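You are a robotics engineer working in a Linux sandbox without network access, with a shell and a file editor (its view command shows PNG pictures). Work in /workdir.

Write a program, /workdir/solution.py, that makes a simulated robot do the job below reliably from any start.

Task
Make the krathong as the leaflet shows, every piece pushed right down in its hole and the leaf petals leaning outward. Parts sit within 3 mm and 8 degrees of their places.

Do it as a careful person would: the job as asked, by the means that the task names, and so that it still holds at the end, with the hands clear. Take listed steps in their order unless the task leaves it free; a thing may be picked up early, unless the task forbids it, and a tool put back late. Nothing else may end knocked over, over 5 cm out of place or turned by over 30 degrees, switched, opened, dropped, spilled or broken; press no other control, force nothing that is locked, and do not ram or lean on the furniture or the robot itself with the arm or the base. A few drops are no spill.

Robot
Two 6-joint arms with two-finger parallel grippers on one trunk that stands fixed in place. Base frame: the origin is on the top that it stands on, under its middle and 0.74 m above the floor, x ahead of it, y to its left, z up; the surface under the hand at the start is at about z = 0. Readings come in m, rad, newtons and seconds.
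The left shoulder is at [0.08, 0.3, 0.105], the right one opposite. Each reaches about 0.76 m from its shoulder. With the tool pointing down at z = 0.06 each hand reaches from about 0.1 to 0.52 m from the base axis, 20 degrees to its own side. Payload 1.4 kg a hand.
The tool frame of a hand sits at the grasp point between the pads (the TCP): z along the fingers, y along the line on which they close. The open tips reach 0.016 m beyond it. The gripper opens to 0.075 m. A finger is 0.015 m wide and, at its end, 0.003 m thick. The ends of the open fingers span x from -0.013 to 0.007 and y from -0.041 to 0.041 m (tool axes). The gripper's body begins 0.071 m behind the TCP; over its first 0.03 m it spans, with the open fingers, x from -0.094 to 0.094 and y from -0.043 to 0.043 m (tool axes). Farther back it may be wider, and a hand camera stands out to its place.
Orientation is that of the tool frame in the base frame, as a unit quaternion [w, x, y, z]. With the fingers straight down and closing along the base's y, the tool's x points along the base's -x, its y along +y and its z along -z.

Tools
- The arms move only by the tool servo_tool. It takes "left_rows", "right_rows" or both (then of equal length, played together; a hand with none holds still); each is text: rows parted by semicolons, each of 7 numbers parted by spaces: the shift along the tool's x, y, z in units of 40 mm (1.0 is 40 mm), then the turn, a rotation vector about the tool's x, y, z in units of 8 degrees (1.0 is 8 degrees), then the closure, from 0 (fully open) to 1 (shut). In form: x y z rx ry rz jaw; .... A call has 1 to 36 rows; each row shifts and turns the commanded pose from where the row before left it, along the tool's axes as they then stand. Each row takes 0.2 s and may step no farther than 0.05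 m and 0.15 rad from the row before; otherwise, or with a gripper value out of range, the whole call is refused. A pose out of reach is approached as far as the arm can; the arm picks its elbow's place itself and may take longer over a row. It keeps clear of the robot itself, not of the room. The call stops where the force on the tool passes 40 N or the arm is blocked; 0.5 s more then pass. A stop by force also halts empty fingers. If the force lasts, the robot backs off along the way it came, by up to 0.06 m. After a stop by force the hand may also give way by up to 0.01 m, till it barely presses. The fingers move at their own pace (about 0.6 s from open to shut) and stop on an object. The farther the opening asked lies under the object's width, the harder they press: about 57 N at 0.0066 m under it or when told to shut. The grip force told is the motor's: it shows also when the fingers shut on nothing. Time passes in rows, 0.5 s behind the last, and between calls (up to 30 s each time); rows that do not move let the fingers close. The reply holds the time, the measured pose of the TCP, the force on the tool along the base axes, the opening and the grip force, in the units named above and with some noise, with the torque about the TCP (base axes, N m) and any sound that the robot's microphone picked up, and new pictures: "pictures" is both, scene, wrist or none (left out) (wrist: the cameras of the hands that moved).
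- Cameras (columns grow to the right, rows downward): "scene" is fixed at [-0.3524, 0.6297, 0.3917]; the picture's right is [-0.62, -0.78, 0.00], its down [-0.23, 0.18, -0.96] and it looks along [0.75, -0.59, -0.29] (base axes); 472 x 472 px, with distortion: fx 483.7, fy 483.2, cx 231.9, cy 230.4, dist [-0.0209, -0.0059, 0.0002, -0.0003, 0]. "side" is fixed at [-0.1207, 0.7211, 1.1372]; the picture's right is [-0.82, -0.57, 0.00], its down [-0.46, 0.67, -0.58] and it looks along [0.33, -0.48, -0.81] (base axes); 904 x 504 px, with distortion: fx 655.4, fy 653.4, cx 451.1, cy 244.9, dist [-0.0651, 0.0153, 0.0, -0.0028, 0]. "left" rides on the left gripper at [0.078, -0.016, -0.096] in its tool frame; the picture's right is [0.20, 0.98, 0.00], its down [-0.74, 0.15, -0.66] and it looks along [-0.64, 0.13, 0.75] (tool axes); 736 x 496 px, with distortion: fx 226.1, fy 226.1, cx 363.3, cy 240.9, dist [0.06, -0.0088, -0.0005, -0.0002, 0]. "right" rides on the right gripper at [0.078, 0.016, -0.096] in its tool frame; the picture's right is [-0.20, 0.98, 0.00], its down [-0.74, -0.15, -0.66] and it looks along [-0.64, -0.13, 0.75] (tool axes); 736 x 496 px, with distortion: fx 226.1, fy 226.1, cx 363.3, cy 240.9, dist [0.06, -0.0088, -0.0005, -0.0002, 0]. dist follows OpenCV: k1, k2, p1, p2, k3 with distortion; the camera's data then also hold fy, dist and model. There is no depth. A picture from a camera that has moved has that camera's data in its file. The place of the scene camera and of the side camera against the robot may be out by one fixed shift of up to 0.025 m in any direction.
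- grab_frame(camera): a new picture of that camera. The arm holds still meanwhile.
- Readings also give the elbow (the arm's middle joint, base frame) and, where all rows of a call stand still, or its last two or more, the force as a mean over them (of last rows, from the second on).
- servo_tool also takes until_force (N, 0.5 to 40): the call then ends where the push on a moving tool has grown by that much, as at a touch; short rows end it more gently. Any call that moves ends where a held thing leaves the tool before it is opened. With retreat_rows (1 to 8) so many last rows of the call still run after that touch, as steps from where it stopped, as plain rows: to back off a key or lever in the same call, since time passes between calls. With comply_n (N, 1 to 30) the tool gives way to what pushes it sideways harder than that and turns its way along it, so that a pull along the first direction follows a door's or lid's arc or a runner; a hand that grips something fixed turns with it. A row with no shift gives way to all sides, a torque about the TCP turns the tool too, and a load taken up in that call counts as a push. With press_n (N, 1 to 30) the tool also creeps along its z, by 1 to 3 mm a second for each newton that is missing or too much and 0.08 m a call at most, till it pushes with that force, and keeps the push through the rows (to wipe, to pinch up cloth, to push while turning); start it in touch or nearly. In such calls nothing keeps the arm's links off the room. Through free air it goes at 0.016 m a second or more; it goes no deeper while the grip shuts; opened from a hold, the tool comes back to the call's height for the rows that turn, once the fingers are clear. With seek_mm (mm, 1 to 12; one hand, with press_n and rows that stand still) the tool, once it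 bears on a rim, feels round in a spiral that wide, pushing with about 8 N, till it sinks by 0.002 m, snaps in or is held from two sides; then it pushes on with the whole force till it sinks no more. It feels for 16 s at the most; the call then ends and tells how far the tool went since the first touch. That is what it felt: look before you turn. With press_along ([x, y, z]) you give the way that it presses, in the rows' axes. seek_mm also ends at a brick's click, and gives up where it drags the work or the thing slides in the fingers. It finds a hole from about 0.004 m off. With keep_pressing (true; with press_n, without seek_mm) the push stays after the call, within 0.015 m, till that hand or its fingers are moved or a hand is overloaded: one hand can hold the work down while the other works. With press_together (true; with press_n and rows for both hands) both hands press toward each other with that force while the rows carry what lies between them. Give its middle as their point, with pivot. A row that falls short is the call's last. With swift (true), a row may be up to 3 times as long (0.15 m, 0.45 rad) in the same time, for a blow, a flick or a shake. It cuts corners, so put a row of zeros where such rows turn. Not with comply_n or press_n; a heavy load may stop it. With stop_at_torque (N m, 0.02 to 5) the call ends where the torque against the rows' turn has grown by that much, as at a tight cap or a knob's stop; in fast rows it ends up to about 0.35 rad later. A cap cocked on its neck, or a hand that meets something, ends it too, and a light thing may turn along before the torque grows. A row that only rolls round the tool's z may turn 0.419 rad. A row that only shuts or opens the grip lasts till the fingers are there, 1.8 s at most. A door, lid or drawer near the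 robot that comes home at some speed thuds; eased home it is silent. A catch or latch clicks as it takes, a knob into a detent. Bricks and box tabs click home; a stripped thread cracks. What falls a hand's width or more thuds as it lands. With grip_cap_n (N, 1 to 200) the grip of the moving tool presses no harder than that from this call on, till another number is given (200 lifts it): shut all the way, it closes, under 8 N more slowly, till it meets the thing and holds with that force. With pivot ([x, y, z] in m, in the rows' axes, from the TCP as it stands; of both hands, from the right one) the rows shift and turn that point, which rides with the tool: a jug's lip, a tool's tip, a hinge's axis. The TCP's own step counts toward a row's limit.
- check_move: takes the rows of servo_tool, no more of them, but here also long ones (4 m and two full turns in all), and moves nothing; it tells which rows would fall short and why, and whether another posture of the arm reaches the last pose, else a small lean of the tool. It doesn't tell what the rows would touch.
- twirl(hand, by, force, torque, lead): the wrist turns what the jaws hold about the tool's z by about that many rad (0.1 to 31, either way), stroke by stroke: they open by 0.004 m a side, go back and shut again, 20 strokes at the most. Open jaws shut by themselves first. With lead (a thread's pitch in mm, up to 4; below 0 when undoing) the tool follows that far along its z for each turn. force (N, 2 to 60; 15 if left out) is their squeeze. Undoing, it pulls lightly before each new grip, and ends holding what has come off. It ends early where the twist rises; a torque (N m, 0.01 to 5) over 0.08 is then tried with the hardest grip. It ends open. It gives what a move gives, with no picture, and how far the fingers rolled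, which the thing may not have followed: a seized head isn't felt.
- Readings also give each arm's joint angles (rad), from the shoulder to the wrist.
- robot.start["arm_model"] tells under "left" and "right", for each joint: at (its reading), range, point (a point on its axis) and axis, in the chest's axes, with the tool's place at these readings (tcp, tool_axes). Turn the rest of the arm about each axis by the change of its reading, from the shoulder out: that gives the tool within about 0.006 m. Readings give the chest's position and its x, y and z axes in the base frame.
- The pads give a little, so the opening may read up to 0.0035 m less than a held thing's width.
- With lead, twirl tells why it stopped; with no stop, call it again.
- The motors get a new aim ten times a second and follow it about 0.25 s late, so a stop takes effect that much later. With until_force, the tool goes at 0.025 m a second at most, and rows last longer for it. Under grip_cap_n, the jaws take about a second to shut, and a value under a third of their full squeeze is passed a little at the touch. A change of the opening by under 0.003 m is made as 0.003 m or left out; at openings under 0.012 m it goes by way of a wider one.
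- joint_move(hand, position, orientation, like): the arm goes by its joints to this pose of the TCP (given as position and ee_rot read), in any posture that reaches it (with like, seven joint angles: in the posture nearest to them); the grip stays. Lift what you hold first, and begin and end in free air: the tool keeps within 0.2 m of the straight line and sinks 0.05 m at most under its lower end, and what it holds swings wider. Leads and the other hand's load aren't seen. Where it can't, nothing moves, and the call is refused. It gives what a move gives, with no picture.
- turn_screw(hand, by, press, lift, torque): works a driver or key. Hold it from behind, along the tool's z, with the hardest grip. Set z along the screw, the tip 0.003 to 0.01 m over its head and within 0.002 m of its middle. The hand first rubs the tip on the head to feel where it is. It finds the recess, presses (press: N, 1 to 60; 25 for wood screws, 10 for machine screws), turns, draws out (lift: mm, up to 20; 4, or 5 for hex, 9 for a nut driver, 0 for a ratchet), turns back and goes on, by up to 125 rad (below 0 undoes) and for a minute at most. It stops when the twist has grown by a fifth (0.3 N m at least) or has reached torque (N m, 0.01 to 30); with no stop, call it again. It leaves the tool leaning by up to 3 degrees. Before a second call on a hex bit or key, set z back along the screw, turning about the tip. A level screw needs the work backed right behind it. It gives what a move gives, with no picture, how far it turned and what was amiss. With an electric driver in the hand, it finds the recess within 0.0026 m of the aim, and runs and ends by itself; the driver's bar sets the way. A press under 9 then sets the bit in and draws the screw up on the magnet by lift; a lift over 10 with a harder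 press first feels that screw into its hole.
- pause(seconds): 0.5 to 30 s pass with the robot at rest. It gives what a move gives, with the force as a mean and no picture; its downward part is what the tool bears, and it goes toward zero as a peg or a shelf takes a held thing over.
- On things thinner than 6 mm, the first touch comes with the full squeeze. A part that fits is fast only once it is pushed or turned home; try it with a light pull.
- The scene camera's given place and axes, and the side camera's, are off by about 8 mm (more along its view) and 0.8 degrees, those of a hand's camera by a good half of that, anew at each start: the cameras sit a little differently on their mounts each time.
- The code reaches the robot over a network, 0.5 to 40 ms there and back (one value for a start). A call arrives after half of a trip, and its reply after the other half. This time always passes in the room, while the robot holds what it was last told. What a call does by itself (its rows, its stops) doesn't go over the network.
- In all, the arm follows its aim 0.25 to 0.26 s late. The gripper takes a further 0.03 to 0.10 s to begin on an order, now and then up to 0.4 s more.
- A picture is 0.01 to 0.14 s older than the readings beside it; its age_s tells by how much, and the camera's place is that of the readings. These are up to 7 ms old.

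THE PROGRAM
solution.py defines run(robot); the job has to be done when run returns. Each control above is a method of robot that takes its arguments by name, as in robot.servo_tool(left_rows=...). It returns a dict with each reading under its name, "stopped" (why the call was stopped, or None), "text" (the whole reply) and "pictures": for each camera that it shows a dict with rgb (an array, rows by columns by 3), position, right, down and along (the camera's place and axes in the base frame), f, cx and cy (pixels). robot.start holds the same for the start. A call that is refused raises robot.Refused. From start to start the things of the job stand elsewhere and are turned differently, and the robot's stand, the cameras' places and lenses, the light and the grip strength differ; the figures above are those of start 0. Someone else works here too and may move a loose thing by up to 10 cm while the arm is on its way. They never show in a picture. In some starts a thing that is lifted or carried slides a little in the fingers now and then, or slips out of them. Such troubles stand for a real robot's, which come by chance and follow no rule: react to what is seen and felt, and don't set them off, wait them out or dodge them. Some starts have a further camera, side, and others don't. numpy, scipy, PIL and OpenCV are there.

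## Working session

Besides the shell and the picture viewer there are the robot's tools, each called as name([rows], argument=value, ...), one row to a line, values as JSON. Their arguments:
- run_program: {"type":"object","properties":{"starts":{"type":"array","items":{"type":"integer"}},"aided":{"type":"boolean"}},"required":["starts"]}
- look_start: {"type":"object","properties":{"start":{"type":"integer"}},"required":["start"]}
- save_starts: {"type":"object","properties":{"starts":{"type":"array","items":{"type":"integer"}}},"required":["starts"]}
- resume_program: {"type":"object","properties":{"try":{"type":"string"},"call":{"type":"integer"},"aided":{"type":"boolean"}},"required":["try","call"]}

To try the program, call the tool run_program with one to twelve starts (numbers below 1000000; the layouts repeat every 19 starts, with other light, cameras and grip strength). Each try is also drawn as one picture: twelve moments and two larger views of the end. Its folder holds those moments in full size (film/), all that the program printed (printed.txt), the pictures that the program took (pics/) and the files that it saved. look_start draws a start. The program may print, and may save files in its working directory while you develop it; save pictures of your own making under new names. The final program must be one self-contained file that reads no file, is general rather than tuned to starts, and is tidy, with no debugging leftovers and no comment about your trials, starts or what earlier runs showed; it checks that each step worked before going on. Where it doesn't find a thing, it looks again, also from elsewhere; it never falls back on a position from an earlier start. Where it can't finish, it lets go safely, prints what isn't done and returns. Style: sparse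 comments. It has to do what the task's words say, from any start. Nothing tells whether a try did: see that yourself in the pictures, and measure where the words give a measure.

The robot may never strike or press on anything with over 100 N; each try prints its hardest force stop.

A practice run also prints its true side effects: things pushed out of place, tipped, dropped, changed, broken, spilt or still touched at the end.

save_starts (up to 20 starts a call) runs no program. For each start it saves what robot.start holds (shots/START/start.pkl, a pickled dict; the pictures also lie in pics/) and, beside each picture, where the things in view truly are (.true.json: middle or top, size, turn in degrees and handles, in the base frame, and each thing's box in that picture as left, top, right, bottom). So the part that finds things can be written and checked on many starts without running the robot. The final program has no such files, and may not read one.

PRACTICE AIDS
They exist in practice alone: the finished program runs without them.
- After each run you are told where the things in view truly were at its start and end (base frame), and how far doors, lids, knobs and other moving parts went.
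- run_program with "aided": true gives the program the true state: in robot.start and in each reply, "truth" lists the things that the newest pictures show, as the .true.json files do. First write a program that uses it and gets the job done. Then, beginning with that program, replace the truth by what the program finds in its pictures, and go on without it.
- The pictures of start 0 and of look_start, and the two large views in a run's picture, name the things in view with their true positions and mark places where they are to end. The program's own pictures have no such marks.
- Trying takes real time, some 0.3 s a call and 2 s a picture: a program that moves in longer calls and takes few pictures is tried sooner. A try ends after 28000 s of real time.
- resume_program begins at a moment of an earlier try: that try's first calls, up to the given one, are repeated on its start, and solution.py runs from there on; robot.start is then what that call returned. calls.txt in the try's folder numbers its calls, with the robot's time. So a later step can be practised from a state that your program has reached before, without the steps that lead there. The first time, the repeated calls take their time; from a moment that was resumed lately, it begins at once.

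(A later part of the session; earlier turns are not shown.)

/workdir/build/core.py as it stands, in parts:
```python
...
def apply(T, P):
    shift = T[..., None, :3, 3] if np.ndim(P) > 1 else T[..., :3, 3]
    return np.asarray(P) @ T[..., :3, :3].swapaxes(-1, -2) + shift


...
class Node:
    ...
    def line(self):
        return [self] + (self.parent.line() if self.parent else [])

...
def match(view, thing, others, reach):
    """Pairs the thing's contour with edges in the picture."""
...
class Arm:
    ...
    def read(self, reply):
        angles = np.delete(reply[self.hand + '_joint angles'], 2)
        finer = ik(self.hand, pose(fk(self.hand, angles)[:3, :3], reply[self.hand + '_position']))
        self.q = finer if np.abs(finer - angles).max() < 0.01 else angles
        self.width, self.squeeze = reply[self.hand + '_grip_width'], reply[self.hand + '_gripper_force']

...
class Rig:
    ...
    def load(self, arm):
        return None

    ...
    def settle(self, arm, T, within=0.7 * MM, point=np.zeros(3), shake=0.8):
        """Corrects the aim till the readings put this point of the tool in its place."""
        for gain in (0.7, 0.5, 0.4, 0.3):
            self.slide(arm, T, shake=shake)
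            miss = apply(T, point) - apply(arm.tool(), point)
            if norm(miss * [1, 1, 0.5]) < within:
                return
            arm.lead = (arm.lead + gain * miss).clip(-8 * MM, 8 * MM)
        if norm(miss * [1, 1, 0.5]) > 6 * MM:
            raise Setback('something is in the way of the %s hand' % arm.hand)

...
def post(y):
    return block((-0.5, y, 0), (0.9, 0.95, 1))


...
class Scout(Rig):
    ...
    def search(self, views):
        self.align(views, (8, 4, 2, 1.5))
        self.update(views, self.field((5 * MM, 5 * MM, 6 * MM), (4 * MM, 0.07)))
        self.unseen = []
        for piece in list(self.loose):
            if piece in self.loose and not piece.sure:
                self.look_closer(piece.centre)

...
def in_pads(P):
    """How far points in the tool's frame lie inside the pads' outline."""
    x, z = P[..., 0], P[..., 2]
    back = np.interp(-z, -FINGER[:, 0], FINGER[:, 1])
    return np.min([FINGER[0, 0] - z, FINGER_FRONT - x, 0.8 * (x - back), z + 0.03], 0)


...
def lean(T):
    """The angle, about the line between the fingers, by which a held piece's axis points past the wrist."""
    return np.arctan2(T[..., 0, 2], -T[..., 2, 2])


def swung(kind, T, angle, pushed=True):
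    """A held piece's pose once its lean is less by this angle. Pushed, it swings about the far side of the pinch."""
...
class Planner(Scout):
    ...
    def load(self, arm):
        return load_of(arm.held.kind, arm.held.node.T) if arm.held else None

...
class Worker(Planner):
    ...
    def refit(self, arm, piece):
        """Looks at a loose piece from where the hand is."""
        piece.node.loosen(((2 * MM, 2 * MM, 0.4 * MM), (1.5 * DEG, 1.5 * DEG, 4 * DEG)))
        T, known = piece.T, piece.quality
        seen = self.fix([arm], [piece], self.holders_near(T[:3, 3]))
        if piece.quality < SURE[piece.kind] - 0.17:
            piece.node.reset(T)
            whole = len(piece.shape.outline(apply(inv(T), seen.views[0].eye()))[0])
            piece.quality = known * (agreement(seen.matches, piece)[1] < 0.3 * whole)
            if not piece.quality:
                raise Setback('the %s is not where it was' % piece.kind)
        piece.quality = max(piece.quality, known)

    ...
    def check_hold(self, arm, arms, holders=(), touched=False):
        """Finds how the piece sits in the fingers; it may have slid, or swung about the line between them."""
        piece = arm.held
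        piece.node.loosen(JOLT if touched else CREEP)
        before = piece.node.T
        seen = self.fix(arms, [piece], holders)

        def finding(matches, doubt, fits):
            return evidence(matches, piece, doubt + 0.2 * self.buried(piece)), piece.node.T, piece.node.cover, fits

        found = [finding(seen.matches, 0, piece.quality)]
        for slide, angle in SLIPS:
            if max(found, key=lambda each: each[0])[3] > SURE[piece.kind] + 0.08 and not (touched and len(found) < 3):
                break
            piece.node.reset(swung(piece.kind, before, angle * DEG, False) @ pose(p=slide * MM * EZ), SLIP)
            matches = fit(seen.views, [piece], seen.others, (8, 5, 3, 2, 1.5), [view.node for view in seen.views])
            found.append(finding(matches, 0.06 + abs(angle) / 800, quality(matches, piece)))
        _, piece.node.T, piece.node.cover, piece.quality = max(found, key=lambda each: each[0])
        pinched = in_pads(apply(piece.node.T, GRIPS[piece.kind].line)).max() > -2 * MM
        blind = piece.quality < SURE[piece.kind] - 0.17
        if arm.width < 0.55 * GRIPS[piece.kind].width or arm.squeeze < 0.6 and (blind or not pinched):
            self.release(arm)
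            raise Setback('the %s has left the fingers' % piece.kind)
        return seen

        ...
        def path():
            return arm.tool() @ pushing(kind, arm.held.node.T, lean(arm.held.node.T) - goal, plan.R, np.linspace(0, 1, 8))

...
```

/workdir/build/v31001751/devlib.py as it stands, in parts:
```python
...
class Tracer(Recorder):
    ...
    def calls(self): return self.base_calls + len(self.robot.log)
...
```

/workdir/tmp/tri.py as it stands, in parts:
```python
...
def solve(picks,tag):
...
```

```bash
cd /workdir && cat > tmp/y2.py <<'E'
"""Only the notable lines of runs: y2.py RUN..."""
import sys,re,subprocess
for run in sys.argv[1:]:
    out=subprocess.run(['python3','/workdir/tmp/dg.py',run],capture_output=True,text=True).stdout.split('\n')
    print('#',run);last=''
    for l in out:
        ns=[int(x) for x in re.findall(r'\|(\d+) ',l)]
        if not ns: continue
        if '!!' in l or '++' not in l or ns[-1]-ns[0]>90 or 'suspect' in l:
            l=re.sub(r' \|\d+ call \d+ [^|]*','',l); l=re.sub(r' \|\d+ cl s[^|]*',' ',l); l=re.sub(r' at \[[^]]*\]','',l); l=re.sub(r'missing \{[^}]*\}',lambda m:'miss '+''.join(re.findall(r'\d',m[0])),l)
            l=l.replace('something is in the way of the','way').replace('has left the fingers','LOST').replace('is not where it was','notthere').replace('upright','up').replace(' hand','').replace('  ',' ')
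            k=re.sub(r'[-\d.]','',l)
            print(l[:520] if k!=last else '  (same)');last=k
E
python3 tmp/y2.py 036_start3 036_start14 036_start16 036_start0 036_start10
```

```text
# 036_start3
 |91 closer [(pet, 0.83, 119)] |92 mapped {mar: 0, ama: 0, pet: 1, can: 0, inc: 0}
 |415 pick pet [0.26 0.23 0.03] t58 L l11 r0.2 c3.3 |416 !! row 30 (row 30: the arm would meet the robots body; short by 0.004 m and 0.0 rad) < pick travel play
 |617 pick pet [0.19 0.23 0.02] t106 L l-112 r1.3 c6.0 |636 lay down pet L |650 closer [(pet, 0.70, 108)] |659 closer [(pet, 0.81, 107), (pet, 0.81, 84)]
 |660 pick pet [0.3 0.05 0.01] t84 R l62 r0.4 c4.6 |675 up pet R l63 swing 79 c1.8 |696 !! the pet LOST < up check_hold |710 closer [(pet, 0.81, 107), (pet, 0.46, 79)] |718 closer [(pet, 0.81, 107), (pet, 0.38, 118)]
 |845 pick pet [0.44 0.23 0.02] t107 L l-122 r1.9 c7.4 |859 lay down pet L |876 closer [(pet, 0.86, 107)]
 |1071 pick pet [0.14 0.36 0. ] t77 L l-76 r1.9 c7.1 |1073 !! row 1 (row 1: the arm would meet the robots body; short by 0.008 m and 0.0 rad) < pick travel play
  (same)
  (same)
  (same)
  (same)
  (same)
  (same)
  (same)
# 036_start14
 |81 mapped {mar: 0, ama: 0, pet: 1, can: 0, inc: 0}
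 |489 pick pet [0.12 0.41 0. ] t78 L l37 r0.9 c3.8 |490 !! row 24 (row 24: the arm would meet the robots body; short by 0.005 m and 0.035 rad) < pick travel play
  (same)
 |722 pick pet [0.43 0.55 0.02] t102 L l-106 r2.2 c6.9 |740 lay down pet L |756 closer [(pet, 0.80, 107)] |764 closer [(pet, 0.80, 107)]
 |822 look again |854 miss 00000
 |1009 pick inc [ 0.43 -0.24 0.07] t2 R l-33 r0.1 c0.7 |1024 up inc R l-20 swing -44 c1.3 |1040 lean now 9 hold 1.8 |1041 set inc in 16 R l9 |1071 ++ 16 inc |1074 suspect 16 q0.34 n194 [2.2 -1.3 1.4|-0.6 -1.6 1.3] |1075 inspect [16] |1086 suspect 16 q0.24 n365 [-0.4 -0.7 -3.8|-0.6 -0.5 -2.0]. |1103 closer [(inc, 0.41, 89)] |1111 closer [(inc, 0.44, 89)]
 |1153 pick inc [0.32 0.12 0.04] t89 L l69 r5.5 c7.9 |1163 cl False s0.0/46.1 p0.0/46.2 |1164 !! the fingers missed the inc < pick |1174 closer [(inc, 0.42, 54)] |1182 closer [(inc, 0.45, 138)] |1182 !! no inc can be taken < work_on |1182 !! no inc can be taken < work_on |1182 !! no inc can be taken < work_on.... |1183 inspect 18 |1197 suspect 2 q0.32 n253 [-0.1 -0.1 1.1|0.8 -1.7 0.1] |1197 suspect 3 q0.18 n253 [-0.0 -0.0 -1.4|0.7 -0.2 0.3] |1197 suspect 5 q0.21 n230 [0.2 -0.1 0.4|1.0 0.7 0.4]................... |1
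 |1222 pick mar [0.32 0.03 0.05] t0 L l-14 r0.4 c6.4 |1242 set mar in 2 L l7 |1247 !! the mar has turned in the fingers < set_in lowest |1248 set mar in 2 L l-8 |1259 !! the mar has turned in the fingers < set_in lowest |1260 up mar L l-13 swing -29 c1.5 |1274 lean now 20 hold 8.1 |1275 set mar in 2 L l20 |1339 !! row 7 (row 7: the arm would meet the other arm; short by 0.005 m and 0.052 rad) < set_in settle slide play|1339 set mar in 2 L l2 |1373 ++ 2 mar|1385 closer [(pet, 0.00, 0), (pet, 0.37, 12), (inc, 0.48, 1
# 036_start16
 |81 mapped {mar: 1, ama: 0, pet: 0, can: 0, inc: 0}
 |158 look again |190 miss 10000 |190 !! no mar can be taken < work_on
  (same)
  (same)
 |256 look again |296 closer [(inc, 0.72, 0), (ama, 0.57, 1)] |296 miss 10000 |296 !! no mar can be taken < work_on
 |297 look again |330 miss 10000 |330 !! no mar can be taken < work_on
 |330 look again |372 closer [] |372 miss 10000 |372 !! no mar can be taken < work_on
 |373 look again |405 miss 10000 |405 !! no mar can be taken < work_on
  (same)
 |891 pick pet [0.52 0.31 0.01] t86 L l-116 r0.4 c6.4 |907 up pet L l-115 swing -100 c2.2 |923 lean now -12 hold 6.6 |924 up pet L l-12 swing -36 c1.7 |938 lean now 13 hold 7.4 |939 up pet L l13 swing -26 c3.5. |954 lay down pet L |957 !! row 1 (row 1: the arm would meet the robots body; short by 0.005 m and 0.0 rad) < lay_down settle slide pla|957 up pet L l29 swing 69 c4.9 |972 lean now -42 hold 2.4 |973 set pet in 7 L l-42 |979 !! the pet has turned in the fingers < set_in lowest |980 up pet L l-30 swing -50 c1.
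 |1114 pick pet [0.39 0.34 0.02] t106 L l108 r2.8 c8.8 |1127 lay down pet L |1146 closer [(pet, 0.41, 110)] |1157 closer [(pet, 0.80, 108)]
 |1254 pick inc [ 0.46 -0.43 0.07] t1 R l-39 r0.1 c0.5 |1270 set inc in 17 R l-33 |1297 !! the inc has turned in the fingers < set_in lowest |1298 set inc in 18 R l-63 |1333 ++ 18 inc
 |1382 pick inc [ 0.46 -0.49 0.07] t2 R l-39 r0.1 c1.0 |1395 set inc in 16 R l-35 |1426 ++ 16 inc |1430 inspect 18 |1444 suspect 16 q0.57 n465 [-1.0 0.4 -3.4|1.8 -0.1 0.2] |1456 end
# 036_start0
 |107 mapped {mar: 0, ama: 0, pet: 2, can: 0, inc: 0}
 |674 pick pet [0.47 0.32 0.01] t117 L l-130 r0.8 c5.1 |689 lay down pet L |713 closer [(pet, 0.69, 106)] |721 closer [(pet, 0.81, 106)]
 |785 pick pet [0.2 0.26 0.01] t77 R l33 r2.7 c6.4 |805 set pet in 14 R l30
# 036_start10
 |102 mapped {mar: 0, ama: 0, pet: 0, can: 0, inc: 0}
 |384 pick pet [0.21 0.25 0.01] t118 L l-92 r0.7 c3.4 |385 !! row 25 (row 25: the arm would meet the robots body; short by 0.004 m and 0.035 rad) < pick travel play
 |506 pick pet [0.21 0.25 0.01] t118 R l75 r1.1 c4.6 |520 lay down pet R |522 !! row 4 (row 4: the arm would meet the robots body; short by 0.007 m and 0.0 rad) < lay_down settle slide pla|522 lay down pet R |539 closer [(pet, 0.76, 106)]
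 |661 pick pet [0.36 0.2 0.03] t76 L l-91 r0.4 c5.5 |663 !! row 19 (row 19: the arm would meet the other arm; short by 0.011 m and 0.052 rad) < pick travel play
 |851 pick pet [0.24 0.2 0.02] t106 R l-143 r1.0 c9.0 |866 lay down pet R |868 !! row 6 (row 6: the arm would meet the robots body; short by 0.008 m and 0.017 rad) < lay_down settle slide p|869 lay down pet R |885 closer [(pet, 0.77, 106)]
 |886 pick pet [0.14 0.07 0.01] t106 L l68 r1.0 c6.9 |890 !! row 4 (row 4: the arm would meet the robots body; short by 0.008 m and 0.035 rad) < pick settle slide play
 |890 pick pet [0.14 0.07 0.01] t107 L l60 r1.9 c7.6 |895 !! the pet notthere < pick refit |904 closer [(pet, 0.47, 106)] |913 closer [(pet, 0.89, 106)]
 |914 pick pet [0.14 0.07 0.01] t106 R l-137 r0.8 c8.8 |928 lay down pet R |944 closer [(pet, 0.65, 107)]
 |945 pick pet [ 0.13 -0.03 0.01] t107 L l62 r0.9 c6.5 |951 !! the pet notthere < pick refit |961 closer [(pet, 0.77, 107)]
 |1072 pick inc [ 0.44 -0.34 0.07] t0 R l-39 r0.0 c0.5 |1086 set inc in 17 R l-27 |1245 !! way right < set_in settle |1246 set inc in 18 R l-14
```

```bash
cd /workdir && cat > tmp/y3.py <<'E'
import re,glob,pickle,sys,numpy as np
sys.path.insert(0,'/workdir/build');import core as C
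rows=[]
for d in sorted(glob.glob('/workdir/runs/%s_start*'%sys.argv[1])):
    L=open(d+'/log.txt').read().split('\n')
    for i,s in enumerate(L):
        m=re.match(r'(\d+) == upright (\w+) by (\w+) lean (-?\d+) swing (-?\d+)',s)
        if not m: continue
        n=int(m[1]);st=pickle.load(open(d+'/states/%04d.pkl'%n,'rb'));h=st['held'][m[3]]
        if not h: continue
        kind,T=h;sw=int(m[5])*C.DEG
        res=next(x for x in L[i+1:] if 'lean now' in x or '!!' in x)
        if 'in the way' in res: continue
        g=C.GRIPS[kind];pre=C.in_pads(C.apply(T,g.line));E=C.swung(kind,T,sw);post=C.in_pads(C.apply(E,g.line))
        f=[re.search(r'w[\d.]+ f[\d.]+',x)[0] for x in L[i+1:i+4] if ' w' in x and ' fix ' in x][:1]
        mid=lambda T:np.round(1e3*C.apply(T,g.line.mean(0))[[0,2]]).astype(int)
        after=''
        if 'lean now' in res:
            n2=int(res.split()[0]);p=sorted(glob.glob(d+'/states/*.pkl'));p=[x for x in p if int(x[-8:-4])>=n2][0];h2=pickle.load(open(p,'rb'))['held'][m[3]]
            after=mid(h2[1]) if h2 else ''
        rows.append((kind,int(m[4]),'s%s %4d %s l%s sw%s hold %.0f->%.0f mid %s->%s %s | %s %s'%(d.split('start')[1],n,kind[:3],m[4],m[5],pre.max()*1e3,post.max()*1e3,mid(T),mid(E),*f or [''],'LOST' if '!!' in res else res.split('now')[1],after)))
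for r in sorted(rows): print(r[2])
E
python3 tmp/y3.py 036
```

```text
  File "/workdir/tmp/y3.py", line 21
    rows.append((kind,int(m[4]),'s%s %4d %s l%s sw%s hold %.0f->%.0f mid %s->%s %s | %s %s'%(d.split('start')[1],n,kind[:3],m[4],m[5],pre.max()*1e3,post.max()*1e3,mid(T),mid(E),*f or [''],'LOST' if '!!' in res else res.split('now')[1],after)))
                                                                                                                                                                                    ^^
SyntaxError: invalid syntax
```

```bash
cd /workdir && sed -i "s/\*f or \[''\]/(f or [''])[0]/" tmp/y3.py && python3 tmp/y3.py 036
```

```text
s14  271 ama l-110 sw-70 hold 5->6 mid [6 5]->[ 3 14] w23.1 f1.3 |  -32 hold 7.0 [ 2 10]
s9  566 ama l-78 sw-100 hold 4->0 mid [-7 11]->[-12  14] w23.5 f0.6 | LOST 
s16  506 ama l-25 sw-41 hold 11->11 mid [-3  2]->[-6  2] w23.7 f0.6 |  20 hold 7.1 [-8  8]
s9  621 ama l52 sw100 hold -2->-3 mid [-7 21]->[ 7 22] w21.8 f1.9 | LOST 
s14 1024 inc l-20 sw-44 hold -3->5 mid [12 -3]->[ 4 -4] w4.3 f10.8 |  9 hold 1.8 [ 6 -1]
s9  205 mar l-116 sw-92 hold 10->10 mid [ 1 -2]->[-2  5] w30.1 f4.8 |  0 hold 8.9 [-2  2]
s3  145 mar l-106 sw-90 hold 5->7 mid [7 1]->[ 1 11] w28.1 f6.0 |  -19 hold 5.9 [2 2]
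s9  329 mar l-99 sw-75 hold 8->7 mid [1 7]->[-2 12] w29.9 f4.2 |  -29 hold 6.2 [-2 11]
s3  207 mar l-80 sw-64 hold 9->2 mid [-8  4]->[-12   8] w32.0 f2.6 |  -4 hold 7.4 [-9  4]
s5  465 mar l-71 sw-47 hold 11->11 mid [0 2]->[-2  5] w31.3 f3.7 |  -42 hold 7.3 [-3  8]
s9  302 mar l-18 sw29 hold -5->-7 mid [ 13 -11]->[ 17 -13] w29.9 f4.9 |  -91 hold 4.1 [ 8 -5]
s14 1260 mar l-13 sw-29 hold 7->7 mid [-3 11]->[-6 11] w30.9 f5.0 |  20 hold 8.1 [-3 12]
s9  275 mar l53 sw53 hold 8->0 mid [3 1]->[6 2] w30.1 f5.2 |  -14 hold -4.8 [13 -9]
s9  239 mar l69 sw45 hold 10->5 mid [2 1]->[4 3] w30.1 f5.0 |  25 hold 8.8 [ 0 -2]
s9 1067 pet l-129 sw-81 hold 5->11 mid [-5 15]->[-2  1] w40.0 f3.0 |  -38 hold 1.4 [-9 10]
s16  907 pet l-115 sw-100 hold 5->7 mid [6 7]->[4 9] w40.3 f4.3 |  -12 hold 6.6 [ 0 19]
s3  964 pet l-109 sw-85 hold 3->12 mid [-1 15]->[1 4] w41.6 f2.9 |  -13 hold 10.7 [ 0 11]
s5 1500 pet l-108 sw-84 hold 5->11 mid [ 1 11]->[1 6] w41.2 f2.8 |  -18 hold 9.0 [ 2 12]
s1  481 pet l-106 sw-58 hold 5->10 mid [-8 13]->[-4  3] w41.0 f3.6 |  -45 hold 4.3 [-6  9]
s9  765 pet l-106 sw-66 hold 3->9 mid [ 1 14]->[ 4 11] w41.4 f2.6 |  -44 hold 3.6 [ 0 18]
s3  806 pet l-98 sw-50 hold 5->9 mid [-8 11]->[-4  3] w41.3 f2.9 |  -49 hold 5.4 [-5  8]
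s14  782 pet l-92 sw-44 hold 2->8 mid [-1 14]->[ 1 11] w41.5 f2.7 |  -35 hold 4.9 [-2 16]
s0  741 pet l-91 sw-51 hold 2->11 mid [-5 14]->[0 7] w39.8 f3.4 |  -32 hold 3.4 [-6 14]
s10  556 pet l-91 sw-67 hold 3->10 mid [-8 13]->[0 4] w40.6 f3.9 |  -13 hold 11.9 [-4  7]
s5 1420 pet l-91 sw-67 hold 3->10 mid [-8 13]->[1 4] w42.3 f2.7 | LOST 
s1  829 pet l-88 sw-72 hold 4->5 mid [ 0 12]->[ 3 10] w36.5 f7.2 | LOST 
s1  841 pet l-88 sw-72 hold 4->5 mid [ 0 12]->[ 3 10]  | LOST 
s10  678 pet l-84 sw-60 hold 4->12 mid [-4 12]->[-1  4] w41.9 f2.8 |  -16 hold 9.4 [-2 11]
s9 1010 pet l-84 sw-36 hold 3->7 mid [-6 13]->[-3  8] w39.2 f3.5 |  -47 hold 1.1 [-6 14]
s3  894 pet l-83 sw-67 hold -0->6 mid [-1 17]->[ 3 15] w41.3 f3.1 |  0 hold 5.9 [-6 18]
s14  603 pet l-75 sw-43 hold 3->8 mid [ 3 15]->[ 3 16] w40.3 f3.9 |  -18 hold 5.1 [-2 20]
s9 1257 pet l-75 sw-51 hold 2->10 mid [-1 14]->[ 1 10] w39.4 f3.6 |  -4 hold 8.2 [-3 15]
s10  804 pet l-73 sw-25 hold 6->7 mid [ 7 13]->[ 7 14] w41.0 f3.1 |  -44 hold 6.1 [ 7 13]
s3  734 pet l-73 sw-57 hold 2->8 mid [-6 13]->[0 9] w40.6 f3.6 |  -22 hold 6.9 [-5 12]
s10  735 pet l-68 sw-44 hold 3->10 mid [-3 13]->[0 8] w39.3 f4.0 |  -10 hold 7.5 [-4 13]
s14  868 pet l-60 sw-44 hold 7->13 mid [-5  7]->[-3  4] w42.3 f2.1 |  -10 hold 11.6 [-2  6]
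s1 1012 pet l-58 sw-34 hold 5->9 mid [ 1 13]->[ 2 12] w39.3 f3.6 |  -17 hold 8.1 [ 0 15]
s9  912 pet l-55 sw-31 hold 7->9 mid [ 4 12]->[ 3 12] w41.8 f2.3 |  -14 hold 7.8 [ 3 17]
s9  831 pet l-41 sw-25 hold 5->9 mid [ 2 15]->[ 1 15] w42.0 f1.9 |  -10 hold 6.4 [ 3 16]
s16 1055 pet l-37 sw-50 hold 10->3 mid [ 3 10]->[4 9] w40.5 f3.8 |  12 hold 3.5 [3 9]
s16  980 pet l-30 sw-50 hold 5->4 mid [ 3 19]->[ 0 19] w40.3 f4.4 |  15 hold 6.1 [-4 21]
s16  924 pet l-12 sw-36 hold 7->5 mid [ 0 19]->[-1 19] w40.3 f4.4 |  13 hold 7.4 [-2 19]
s16 1072 pet l12 sw-19 hold 4->4 mid [3 9]->[4 9] w40.5 f4.1 |  25 hold 3.3 [ 3 11]
s16  939 pet l13 sw-26 hold 7->5 mid [-2 19]->[-3 18] w40.3 f4.2 |  29 hold 5.3 [-3 20]
s16 1002 pet l15 sw-32 hold 6->5 mid [-4 21]->[-6 20] w40.3 f4.0 |  46 hold 5.0 [-7 20]
s3 1029 pet l17 sw49 hold 2->10 mid [ 4 13]->[ 2 12] w41.3 f3.2 |  -36 hold 8.4 [ 4 14]
s3  574 pet l25 sw25 hold 8->10 mid [0 2]->[-2  2] w40.9 f3.5 |  2 hold 9.1 [-2  5]
s10  991 pet l28 sw52 hold 4->9 mid [3 9]->[ 0 10] w38.6 f5.1 |  -27 hold 6.9 [ 3 18]
s16  957 pet l29 sw69 hold 5->2 mid [-3 20]->[ 1 20] w40.3 f3.7 |  -42 hold 2.4 [ 3 20]
s1  420 pet l33 sw33 hold 8->9 mid [1 4]->[-2  3] w40.0 f4.7 |  4 hold 5.8 [2 3]
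s16  659 pet l33 sw49 hold 7->11 mid [-2 10]->[-4  9] w40.3 f3.8 |  -10 hold 8.2 [-1  6]
s16  715 pet l33 sw49 hold 3->7 mid [ 0 17]->[ 1 17] w40.3 f4.4 |  -24 hold 4.4 [ 6 18]
s5 1034 pet l33 sw49 hold 6->9 mid [-3 14]->[-3 14] w39.8 f4.3 |  -10 hold 6.1 [ 1 15]
s16  851 pet l40 sw64 hold 2->9 mid [ 0 17]->[ 1 16] w40.3 f4.0 |  -26 hold 6.9 [ 3 20]
s3  429 pet l47 sw71 hold 4->6 mid [ 3 12]->[-3 12] w40.6 f3.9 |  -29 hold 4.0 [ 0 18]
s9 1313 pet l60 sw28 hold 4->6 mid [ 0 14]->[-2 13] w40.7 f2.7 |  30 hold 3.5 [ 1 17]
s1  768 pet l61 sw85 hold 2->5 mid [ 1 16]->[-2 16] w40.5 f4.0 |  -20 hold 4.7 [-1 18]
s16 1173 pet l61 sw69 hold 3->13 mid [10  7]->[-4  2] w41.6 f2.6 |  -19 hold 11.2 [0 9]
s14  658 pet l62 sw78 hold 5->8 mid [4 9]->[-6  7] w40.1 f3.8 |  -19 hold 8.9 [-4  7]
s3  675 pet l63 sw79 hold 5->9 mid [-3 13]->[-5 10] w40.9 f3.2 | LOST 
s5 1101 pet l63 sw87 hold 4->8 mid [-1 14]->[-4 11] w42.6 f2.5 |  -35 hold 7.3 [-1 13]
s1  688 pet l68 sw68 hold 6->11 mid [ 0 10]->[-5  8] w40.3 f3.7 | LOST 
s14  546 pet l72 sw88 hold 4->11 mid [ 2 12]->[-6  6] w41.1 f2.9 |  -26 hold 5.8 [ 5 11]
s10  976 pet l77 sw50 hold 3->7 mid [ 7 12]->[0 5] w38.6 f5.4 |  28 hold 4.1 [3 9]
s1  583 pet l82 sw58 hold 4->9 mid [ 6 11]->[-1  4] w40.3 f4.4 |  18 hold 6.0 [1 6]
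s5 1194 pet l84 sw68 hold 4->9 mid [ 9 10]->[-1  1] w40.7 f3.4 |  14 hold 4.5 [3 4]
s5 1330 pet l84 sw60 hold 2->8 mid [ 2 14]->[-3 10] w40.3 f4.6 |  22 hold 8.4 [-3 11]
s0  630 pet l85 sw69 hold 3->10 mid [ 5 12]->[-4  5] w42.2 f2.6 |  10 hold 7.9 [-2  9]
s1  904 pet l88 sw88 hold 3->1 mid [-13  15]->[-9 19] w41.3 f3.4 | LOST 
s9 1169 pet l101 sw69 hold 1->7 mid [ 5 16]->[-1  7] w40.0 f2.6 |  25 hold 5.3 [-1 15]
s3  558 pet l103 sw87 hold 5->11 mid [ 3 12]->[-5  2] w40.9 f3.3 |  25 hold 8.1 [0 2]
s1 1137 pet l109 sw100 hold 3->11 mid [ 5 15]->[-5  3] w42.5 f3.5 | LOST 
```

```bash
cd /workdir && cat tmp/fz.py && for r in "5 1417 1446" "3 672 696" "1 685 706" "1 1134 1153" "1 901 924"; do set -- $r; echo "# $1"; awk -v a=$2 -v b=$3 '$1>=a && $1<=b' runs/036_start$1/log.txt | cut -c1-130; done
```

```text
"""fz.py cols RUN:a-b ..."""
import sys,glob,cv2,numpy as np,os
cols=int(sys.argv[1]);ims=[]
for s in sys.argv[2:]:
    run,rg=s.split(':');d=sorted(glob.glob('/workdir/runs/%s*'%run),key=len)[0];a,b=(list(map(int,rg.split('-')))*2)[:2]
    ims+=[cv2.imread(f) for f in sorted(glob.glob(d+'/fits/*.jpg')) if a<=int(os.path.basename(f)[:4])<=b]
while len(ims)%cols: ims.append(ims[0]*0)
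cv2.imwrite('/workdir/tmp/m.png',np.vstack([np.hstack(ims[k:k+cols]) for k in range(0,len(ims),cols)]));print(len(ims))
# 5
1417   closed petal True s42.8/4.6 p42.3/2.7 s42.3/2.3
1419   fix pet q0.89 moved [0.4 -1.8 0.0|-1.1 1.7 -5.8] dr 0.0 w42.3 f3.1 l-91 
1420 == upright petal by left lean -91 swing -67 cost 1.9 at [0.44 0.02 0.16] (2730 s)
1430   fix pet q0.80 moved [-0.0 0.1 -0.1|0.3 -0.3 -0.9] dr 1.5 1.5 w42.3 f2.7 l-92 
1435   fix pet q0.63 moved [-0.0 0.0 -0.1|0.1 0.1 -0.0] dr 1.1 1.1 w42.3 f2.5 l-92 
1446 !! SETBACK the petal has left the fingers < work_on carry_on upright check_hold
# 3
672   closed petal True s41.3/4.6 p40.9/3.6 s40.9/3.4
674   fix pet q0.70 moved [-0.6 1.0 -1.8|0.3 1.1 -0.3] dr 0.0 w40.9 f3.2 l63 
675 == upright petal by right lean 63 swing 79 cost 1.8 at [0.32 0.1  0.18] (1785 s)
680   fix pet q0.78 moved [-0.1 -0.1 0.1|-0.4 -0.0 0.0] dr 1.4 1.4 w40.9 f3.2 l63 
690   fix pet q0.74 moved [0.1 -0.1 -0.0|-0.4 -0.1 -0.0] dr 0.2 0.2 w40.9 f2.9 l63 
696 !! SETBACK the petal has left the fingers < work_on carry_on upright check_hold
# 1
685   closed petal True s43.7/1.7 p40.3/2.7 s40.3/3.5
687   fix pet q0.82 moved [-0.1 2.3 0.3|-1.3 2.1 16.5] dr 0.0 w40.3 f3.2 l68 
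688 == upright petal by left lean 68 swing 68 cost 1.9 at [0.48 0.12 0.18] (1761 s)
694   fix pet q0.76 moved [-0.4 -0.8 0.6|-0.8 1.2 3.0] dr 2.4 2.4 w40.3 f3.7 l67 
700   fix pet q0.68 moved [0.0 0.2 -0.1|0.2 0.0 0.1] dr 1.4 1.4 w40.3 f3.0 l67 
706 !! SETBACK the petal has left the fingers < work_on carry_on upright check_hold
# 1
1134   closed petal True s42.5/2.9 p42.5/2.7 s42.5/3.0
1136   fix pet q0.84 moved [-0.9 -1.9 0.9|1.7 2.6 -0.3] dr 0.0 w42.5 f3.1 l109 
1137 == upright petal by left lean 109 swing 100 cost 2.1 at [0.37 0.25 0.18] (3153 s)
1142   fix pet q0.76 moved [0.1 0.1 0.1|-1.0 0.1 -0.0] dr 1.5 1.5 w42.5 f3.5 l108 
1147   fix pet q0.75 moved [0.0 0.0 0.1|-0.1 -0.0 -0.2] dr 1.4 1.4 w42.5 f3.0 l107 
1153 !! SETBACK the petal has left the fingers < work_on carry_on upright check_hold
# 1
901   closed petal True s42.3/8.1 p41.3/3.4 s41.3/3.1
903   fix pet q0.88 moved [-0.5 -1.5 -2.0|0.1 0.5 7.5] dr 0.0 w41.3 f3.3 l88 
904 == upright petal by left lean 88 swing 88 cost 3.9 at [0.26 0.12 0.22] (2275 s)
914   fix pet q0.60 moved [0.1 0.0 0.2|-0.3 0.3 0.3] dr 1.1 1.1 w41.3 f3.4 l88 
918   fix pet q0.47 moved [0.0 0.0 0.1|-0.1 0.1 0.1] dr 0.7 0.7 w41.3 f3.6 l88 
924 !! SETBACK the petal has left the fingers < work_on carry_on upright check_hold
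```

```bash
cd /workdir && cat > tmp/y4.py <<'E'
import re,glob,pickle,sys,numpy as np
sys.path.insert(0,'/workdir/build');import core as C
import cv2
def events(runs,want='petal'):
  out=[]
  for d in sorted(sum([glob.glob('/workdir/runs/%s_start*'%r) for r in runs],[])):
    L=open(d+'/log.txt').read().split('\n')
    for i,s in enumerate(L):
        m=re.match(r'(\d+) == upright (\w+) by (\w+) lean (-?\d+) swing (-?\d+)',s)
        if not m: continue
        n=int(m[1]);st=pickle.load(open(d+'/states/%04d.pkl'%n,'rb'));h=st['held'][m[3]]
        if not h or h[0]!=want: continue
        res=next(x for x in L[i+1:] if 'lean now' in x or '!!' in x)
        if 'in the way' in res or 'stopped' in res: continue
        T2=None
        if 'lean now' in res:
            n2=int(res.split()[0]);p=sorted(glob.glob(d+'/states/*.pkl'));p=[x for x in p if int(x[-8:-4])>=n2][0];T2=pickle.load(open(p,'rb'))['held'][m[3]][1]
        out.append(('s%s %d'%(d.split('start')[1],n),h[1],T2,int(m[5])))
  return out
if __name__=='__main__':
  ims=[];S=3.2
  for name,T,T2,sw in sorted(events(['036']),key=lambda e:(e[2] is not None,C.lean(e[1]))):
    im=np.full((190,215,3),255,np.uint8);px=lambda P:np.round(np.c_[P[:,0]*1e3*S*.6+107,P[:,2]*1e3*S*.6+90]).astype(np.int32)
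    F=C.FINGER;poly=np.array([[x,0,z] for z,x in F[:,:2] if z>-.045]+[[C.FINGER_FRONT,0,-.045],[C.FINGER_FRONT,0,F[0,0]]]);cv2.fillPoly(im,[px(poly)],(210,210,210))
    line=np.array([[0,0,-16],[0,0,0],[0,2.9,27],[0,12,63]])*1e-3
    for TT,c in ((T,(0,150,0)),(T2,(0,0,255))):
        if TT is None: continue
        P=px(C.apply(TT,line));cv2.polylines(im,[P],False,c,1,cv2.LINE_AA);cv2.polylines(im,[P[1:3]],False,c,2,cv2.LINE_AA);cv2.circle(im,tuple(map(int,P[2])),3,c,-1)
    if T2 is not None:
        D=T2@C.inv(T);A=D[np.ix_([0,2],[0,2])];p=np.linalg.solve(np.eye(2)-A,D[[0,2],3]);cv2.circle(im,tuple(map(int,px(np.array([[p[0],0,p[1]]]))[0])),3,(255,0,0),-1)
    cv2.putText(im,'%s sw%d yaw%d'%(name,sw,np.degrees(np.arcsin(T[1,2]))),(2,185),0,.42,(0,0,0));ims.append(im)
  ims=ims[:42]
  cv2.imwrite('/workdir/tmp/m.png',np.vstack([np.hstack(ims[k:k+7]) for k in range(0,len(ims),7)]))
E
python3 tmp/y4.py && cat prog/c_model.py
```

```text
# ---------------------------------------------------------------- the gripper and the things of the job

# Cuts through a finger: z, x of its back, and y of its inner and outer face beyond half the opening.
FINGER = MM * np.array([[16, -4, 0, 3], [13, -8, 0, 3.5], [1, -17, 0.5, 5.5], [-8, -24, 1, 7.5], [-20, -33, 1.6, 11],
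                        [-38, -53, 2.6, 17], [-54, -82, 3.5, 24], [-61, -94, 4, 24], [-70, -94, 4, 24]])
FINGER_FRONT = 6.5 * MM


@functools.lru_cache(None)
def gripper_at(half):
    solids = [Solid(box((-0.094, -0.045, -0.085), (0.005, 0.045, -0.07)))]
    for s in (-1, 1):
        for cuts in (FINGER[:4], FINGER[3:6], FINGER[5:]):
            solids.append(Solid([[x, s * (half + y), z] for z, back, *faces in cuts
                                 for x in (back, FINGER_FRONT) for y in faces]))
    return Shape(solids)


def gripper(width):
    return gripper_at(round(width / 2, 4))


def finger_balls():
    balls, z = [], FINGER[0, 0] - 1.6 * MM
    while z > FINGER[-1, 0]:
        back, inner, outer = (np.interp(-z, -FINGER[:, 0], FINGER[:, k]) for k in (1, 2, 3))
        r = (outer - inner) / 2
        xs = np.linspace(back + r, FINGER_FRONT - r, int((FINGER_FRONT - back - 2 * r) / (1.5 * r + MM)) + 2)
        balls += [[x, inner + r, z, r + 0.05 * max(0, 5 * MM - z)] for x in xs]
        z -= 1.4 * r + 0.7 * MM
    return np.array(balls)


FINGER_BALLS = finger_balls()
BODY_BALLS = MM * np.array([[x, y, -79, 13] for x in range(-86, 0, 16) for y in range(-36, 37, 18)]
                           + [[-44, 0, z, 35] for z in range(-112, -180, -22)]
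                           + [[x, -x / 5, -118, 10] for x in range(-5, 70, 12)] + [[88, -18, -110, 24]])


def hand_balls(hand, width, load=None):
    """Balls that fill a hand and its load, for one opening or many."""
    fixed = np.vstack([BODY_BALLS * [1, SIDE[hand], 1, 1]] + ([] if load is None else [load]))
    finger = FINGER_BALLS + np.multiply.outer(width, [[0, 0.5, 0, 0]])
    return np.concatenate([finger, finger * [1, -1, 1, 1], np.broadcast_to(fixed, np.shape(width) + fixed.shape)], -2)


BASE_TOP, BASE_RADIUS, BASE_COLOUR = 40 * MM, 92 * MM, (150, 148, 112)


def circle_of(kind, radius, count, start=0.0):
    angles = start + 2 * np.pi * np.arange(count) / count
    return [(kind, pose(turn(EZ, a - np.pi / 2), radius * polar(a))) for a in angles]


# A hole's frame lies in the base's top, with its y pointing outward.
HOLES = (circle_of('marigold', 49 * MM, 3, np.pi / 3) + circle_of('amaranth', 54 * MM, 3)
         + circle_of('petal', 81 * MM, 9) + circle_of('candle', 0, 1) + circle_of('incense', 27 * MM, 3))
MOUTHS = {'marigold': ring(3.5 * MM, n=10), 'amaranth': ring(2.85 * MM, n=8), 'candle': ring(6.25 * MM),
          'incense': ring(2.15 * MM, n=8),
          'petal': MM * np.array([[10.25, -2.35, 0], [10.25, 2.35, 0], [-10.25, 2.35, 0], [-10.25, -2.35, 0]])}


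@functools.lru_cache(None)
def base_shape(filled=()):
    marks = [(apply(T, MOUTHS[kind]), EZ, 'dark') for k, (kind, T) in enumerate(HOLES) if k not in filled]
    return Shape([Solid(lathe([(BASE_RADIUS, -BASE_TOP), (BASE_RADIUS, 0)], 36))], marks)


def mirrored(half):
    half = np.array(half, float)
    return np.vstack([half, half[::-1] * [-1, 1, 1]])


# A piece's frame is that of its hole when it is right down. Parts are given in mm.
PETAL_LAYERS = [[(17, 3.4, 0.7), (16.9, 5, 12.3), (1.3, 15.8, 49.3)], [(9.5, 4.6, 0.8), (9.3, 6.6, 12.5), (0.5, 12.2, 30.3)],
                [(17.5, -3.7, 0.5), (16.5, 0.5, 25.4)], [(9.9, -4.7, 0.7), (8.8, -2, 17.3)]]
PARTS = {
    'petal': [('green', box((-10, -1.5, -16.4), (10, 1.5, 1))),
              ('green', mirrored([(23.2, -2.3, 0), (23.2, 2.3, 0), (23.4, 1, 27.5), (23.4, 4.9, 27.5),
                                  (2.3, 16.1, 64.2), (2.3, 18.3, 64.2)])),
              ('white', lathe([(2, -3.2), (3.6, -0.7), (2.9, 1.6), (0.4, 4.1)], 8) + [0, 19.1, 67.4])],
    'marigold': [('green', lathe([(3.1, -16), (3.1, 2)], 10)), ('green', lathe([(5.2, 0.3), (7.8, 5)], 10)),
                 ('orange', lathe([(7, 5), (16.6, 9.5), (18.8, 14.2), (17, 21.5), (9.8, 26.8), (3, 28.7)], 14))],
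    'amaranth': [('green', lathe([(2.55, -16.2), (2.55, 2)], 10)), ('green', lathe([(2.55, -1.5), (6.2, 3.6)], 10)),
                 ('purple', lathe([(5.3, 2.3), (12.2, 9.1), (13.1, 13.6), (10.9, 20.3), (6.2, 25.8)], 12))],
    'candle': [('yellow', lathe([(6.4, -17), (6.4, 72.4)], 14)), ('white', lathe([(1, 72.4), (1, 81)], 6))],
    'incense': [('red', lathe([(1.9, -17), (1.9, 7.7)], 8)), ('tan', lathe([(1.8, 7.7), (1.8, 105.4)], 8))]}


@functools.lru_cache(None)
def piece_shape(kind, squash=1.0):
    """A piece, narrowed along its x as in a grip."""
    scale, marks = MM * np.array([squash, 1, 1]), []
    for k, layer in enumerate(PETAL_LAYERS if kind == 'petal' else ()):
        corners = mirrored(layer)[::-1 if k < 2 else 1] * scale
        marks.append((corners, unit(np.cross(corners, np.roll(corners, -1, 0)).sum(0)), 'light'))
    return Shape([Solid(points * scale, colour) for colour, points in PARTS[kind]], marks)


BOARD, RACK_TOP = MM * np.array([137, 150, 8.5]), 28.5 * MM
# A rack's bars: place, length, the kind of each hole, and the holes' spacing.
RACKS = {'left': [(x * MM, 250 * MM, ['petal'] * 3, 85 * MM) for x in (-85, 0, 85)],
         'right': [(-85 * MM, 230 * MM, ['marigold'] * 3, 80 * MM), (0, 230 * MM, ['amaranth'] * 3, 80 * MM),
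                   (85 * MM, 250 * MM, ['incense'] * 3 + ['candle'], 60 * MM)]}


def rack_holes(side):
    return [(kind, pose(turn(EZ, -np.pi / 2), (x, (k - (len(kinds) - 1) / 2) * spacing, RACK_TOP)))
            for x, _, kinds, spacing in RACKS[side] for k, kind in enumerate(kinds)]


@functools.lru_cache(None)
def rack_shape(side):
    tops = [np.array([[1, 1, 0], [-1, 1, 0], [-1, -1, 0], [1, -1, 0]]) * [13 * MM, length / 2, 0] + [x, 0, RACK_TOP]
            for x, length, _, _ in RACKS[side]]
    solids = [Solid(box(-BOARD * [1, 1, 0], BOARD), 'pale')] + [Solid(np.vstack([top, top * [1, 1, 0]])) for top in tops]
    marks = [(top, EZ, 'light') for top in tops] + [(apply(T, MOUTHS[kind]), EZ, 'dark') for kind, T in rack_holes(side)]
    return Shape(solids, marks, 7 * MM)


class Holder(Thing):
    """The base or a rack."""

    def __init__(self, shape, holes, T, spread=None):
        super().__init__(shape, T, spread)
        self.holes = holes


def block(low, high, T=np.eye(4)):
    return Thing(Shape([Solid(box(low, high))]), T)


# The trunk's pole and foot, and the plates under the arms.
STAND = [Thing(Shape([Solid(lathe([(r, 0), (r, top)], 8) - 0.03 * EX)])) for r, top in ((0.025, 1), (0.055, 0.07))]
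STAND += [block((0.025, y - 0.1, -0.01), (0.095, y + 0.1, 0.004)) for y in (-0.3, 0.3)]
```

View /workdir/tmp/m.png

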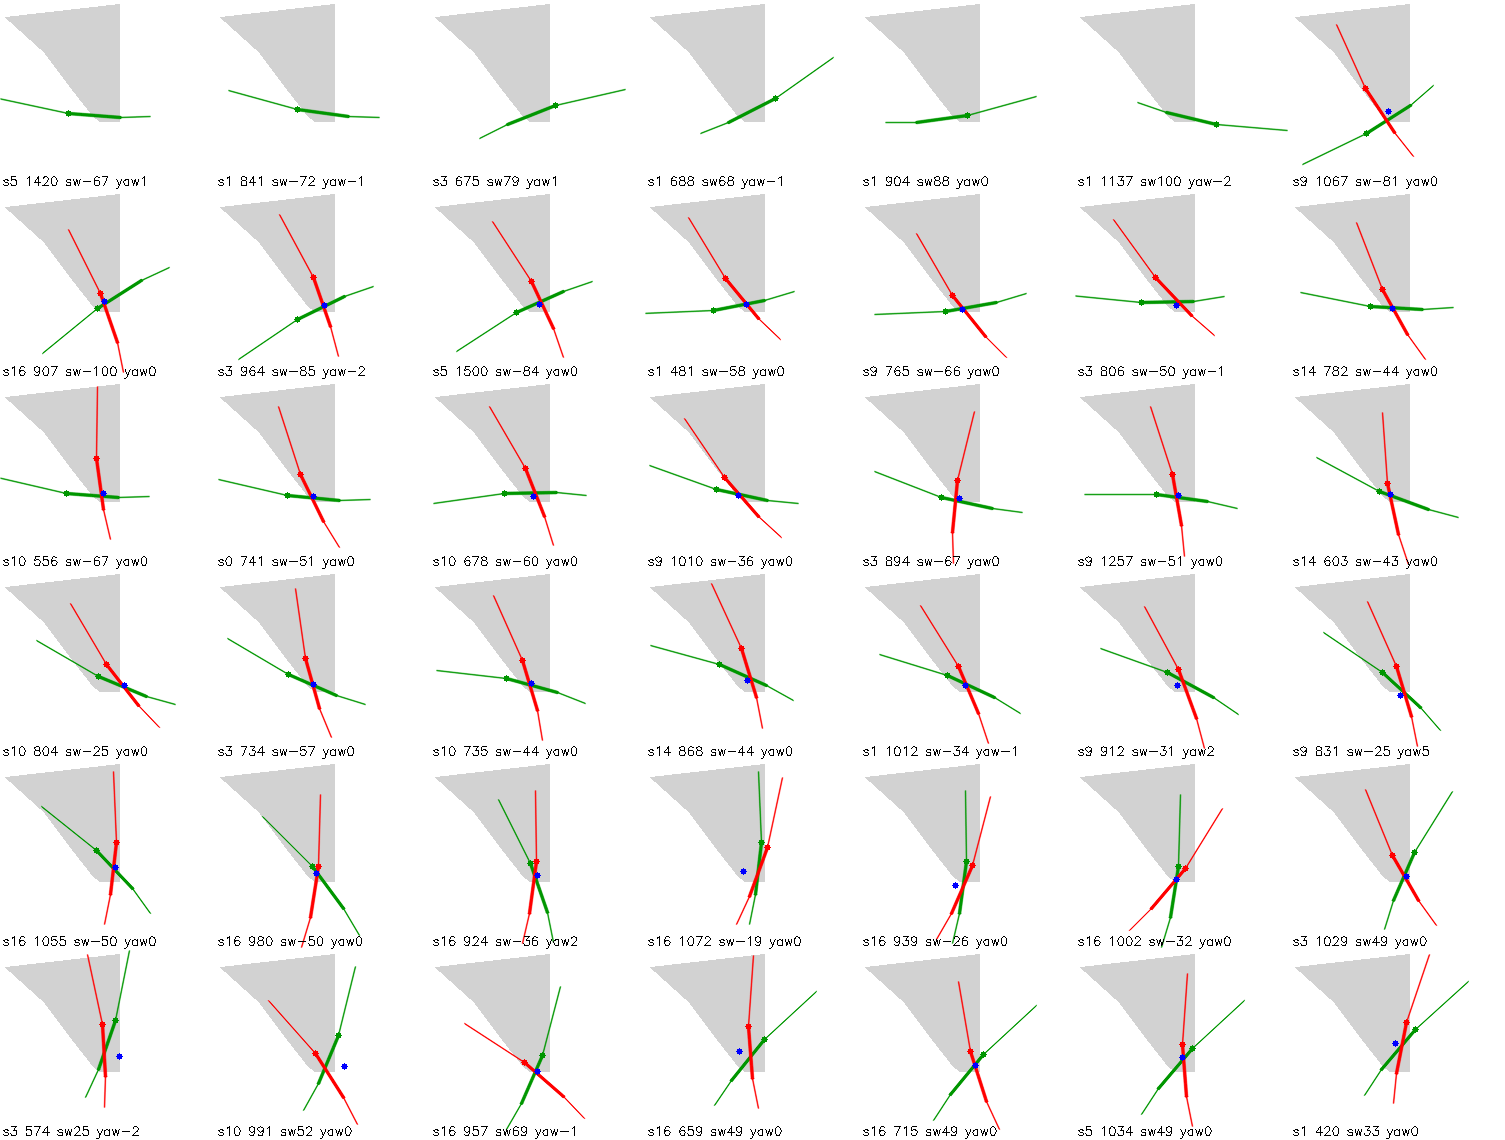

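```bash
cd /workdir && python3 tmp/fz.py 8 036_start5:1430-1435 036_start3:680-690 036_start1:694-700 036_start1:1142-1147 && ls runs/036_start3/pics | wc -l && ls runs/036_start3/pics | head -5 && sed -n 688,698p runs/036_start3/calls.txt | cut -c1-150; python3 - <<'E'
import pickle,numpy as np
for s,a,b in ((3,688,697),(1,699,707),(5,1435,1447),(1,1146,1154)):
    L=pickle.load(open('/workdir/runs/036_start%d/calls.pkl'%s,'rb'))
    print(s,[ (i+1,'L' if 'left_rows' in k else 'R',(k.get('left_rows') or k.get('right_rows')).count(';')+1,'%.1f/%.1f %.1f/%.1f'%(r['left_grip_width']*1e3,r['left_gripper_force'],r['right_grip_width']*1e3,r['right_gripper_force'])) for i,(n,k,r) in enumerate(L) if a<=i<b and n=='servo_tool'])
E
```

```text
16
928
000_left.json
000_left.png
000_right.json
000_right.png
000_scene.json
688 1423.1 s servo_tool
689 1423.1 s grab_frame
690 1423.9 s servo_tool
691 1431.7 s servo_tool
692 1435.8 s servo_tool
693 1438.2 s servo_tool
694 1438.2 s grab_frame
695 1438.2 s grab_frame
696 1439.9 s servo_tool
697 1441.9 s servo_tool
698 1447.0 s servo_tool
3 [(690, 'R', 1, '0.0/39.4 40.9/2.9'), (691, 'L', 36, '0.0/39.2 40.9/2.7'), (692, 'L', 18, '0.0/38.9 40.3/0.1'), (693, 'L', 9, '0.0/39.4 40.3/0.0'), (696, 'R', 1, '0.0/39.5 50.5/0.1'), (697, 'R', 7, '0.0/39.2 50.5/0.2')]
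1 [(701, 'R', 36, '39.8/0.1 0.0/43.3'), (702, 'R', 19, '39.8/0.1 0.0/43.4'), (703, 'R', 9, '39.8/0.0 0.0/42.9'), (706, 'L', 1, '50.8/0.0 0.0/43.2'), (707, 'L', 6, '50.8/0.0 0.0/42.8')]
5 [(1436, 'R', 36, '42.1/0.0 0.0/43.8'), (1437, 'R', 18, '42.1/0.3 0.0/44.2'), (1438, 'R', 9, '42.1/0.1 0.0/44.0'), (1440, 'L', 1, '42.1/0.0 0.0/43.7'), (1442, 'L', 1, '42.1/0.0 0.0/44.2'), (1444, 'L', 1, '42.1/0.0 0.0/43.7'), (1446, 'L', 1, '51.1/0.0 0.0/44.0'), (1447, 'L', 6, '51.1/0.1 0.0/43.8')]
1 [(1148, 'R', 36, '42.3/3.0 0.0/43.4'), (1149, 'R', 32, '42.0/0.0 0.0/42.9'), (1150, 'R', 9, '42.0/0.1 0.0/42.6'), (1153, 'L', 1, '51.0/0.0 0.0/43.0'), (1154, 'L', 6, '51.0/0.1 0.0/42.7')]
```

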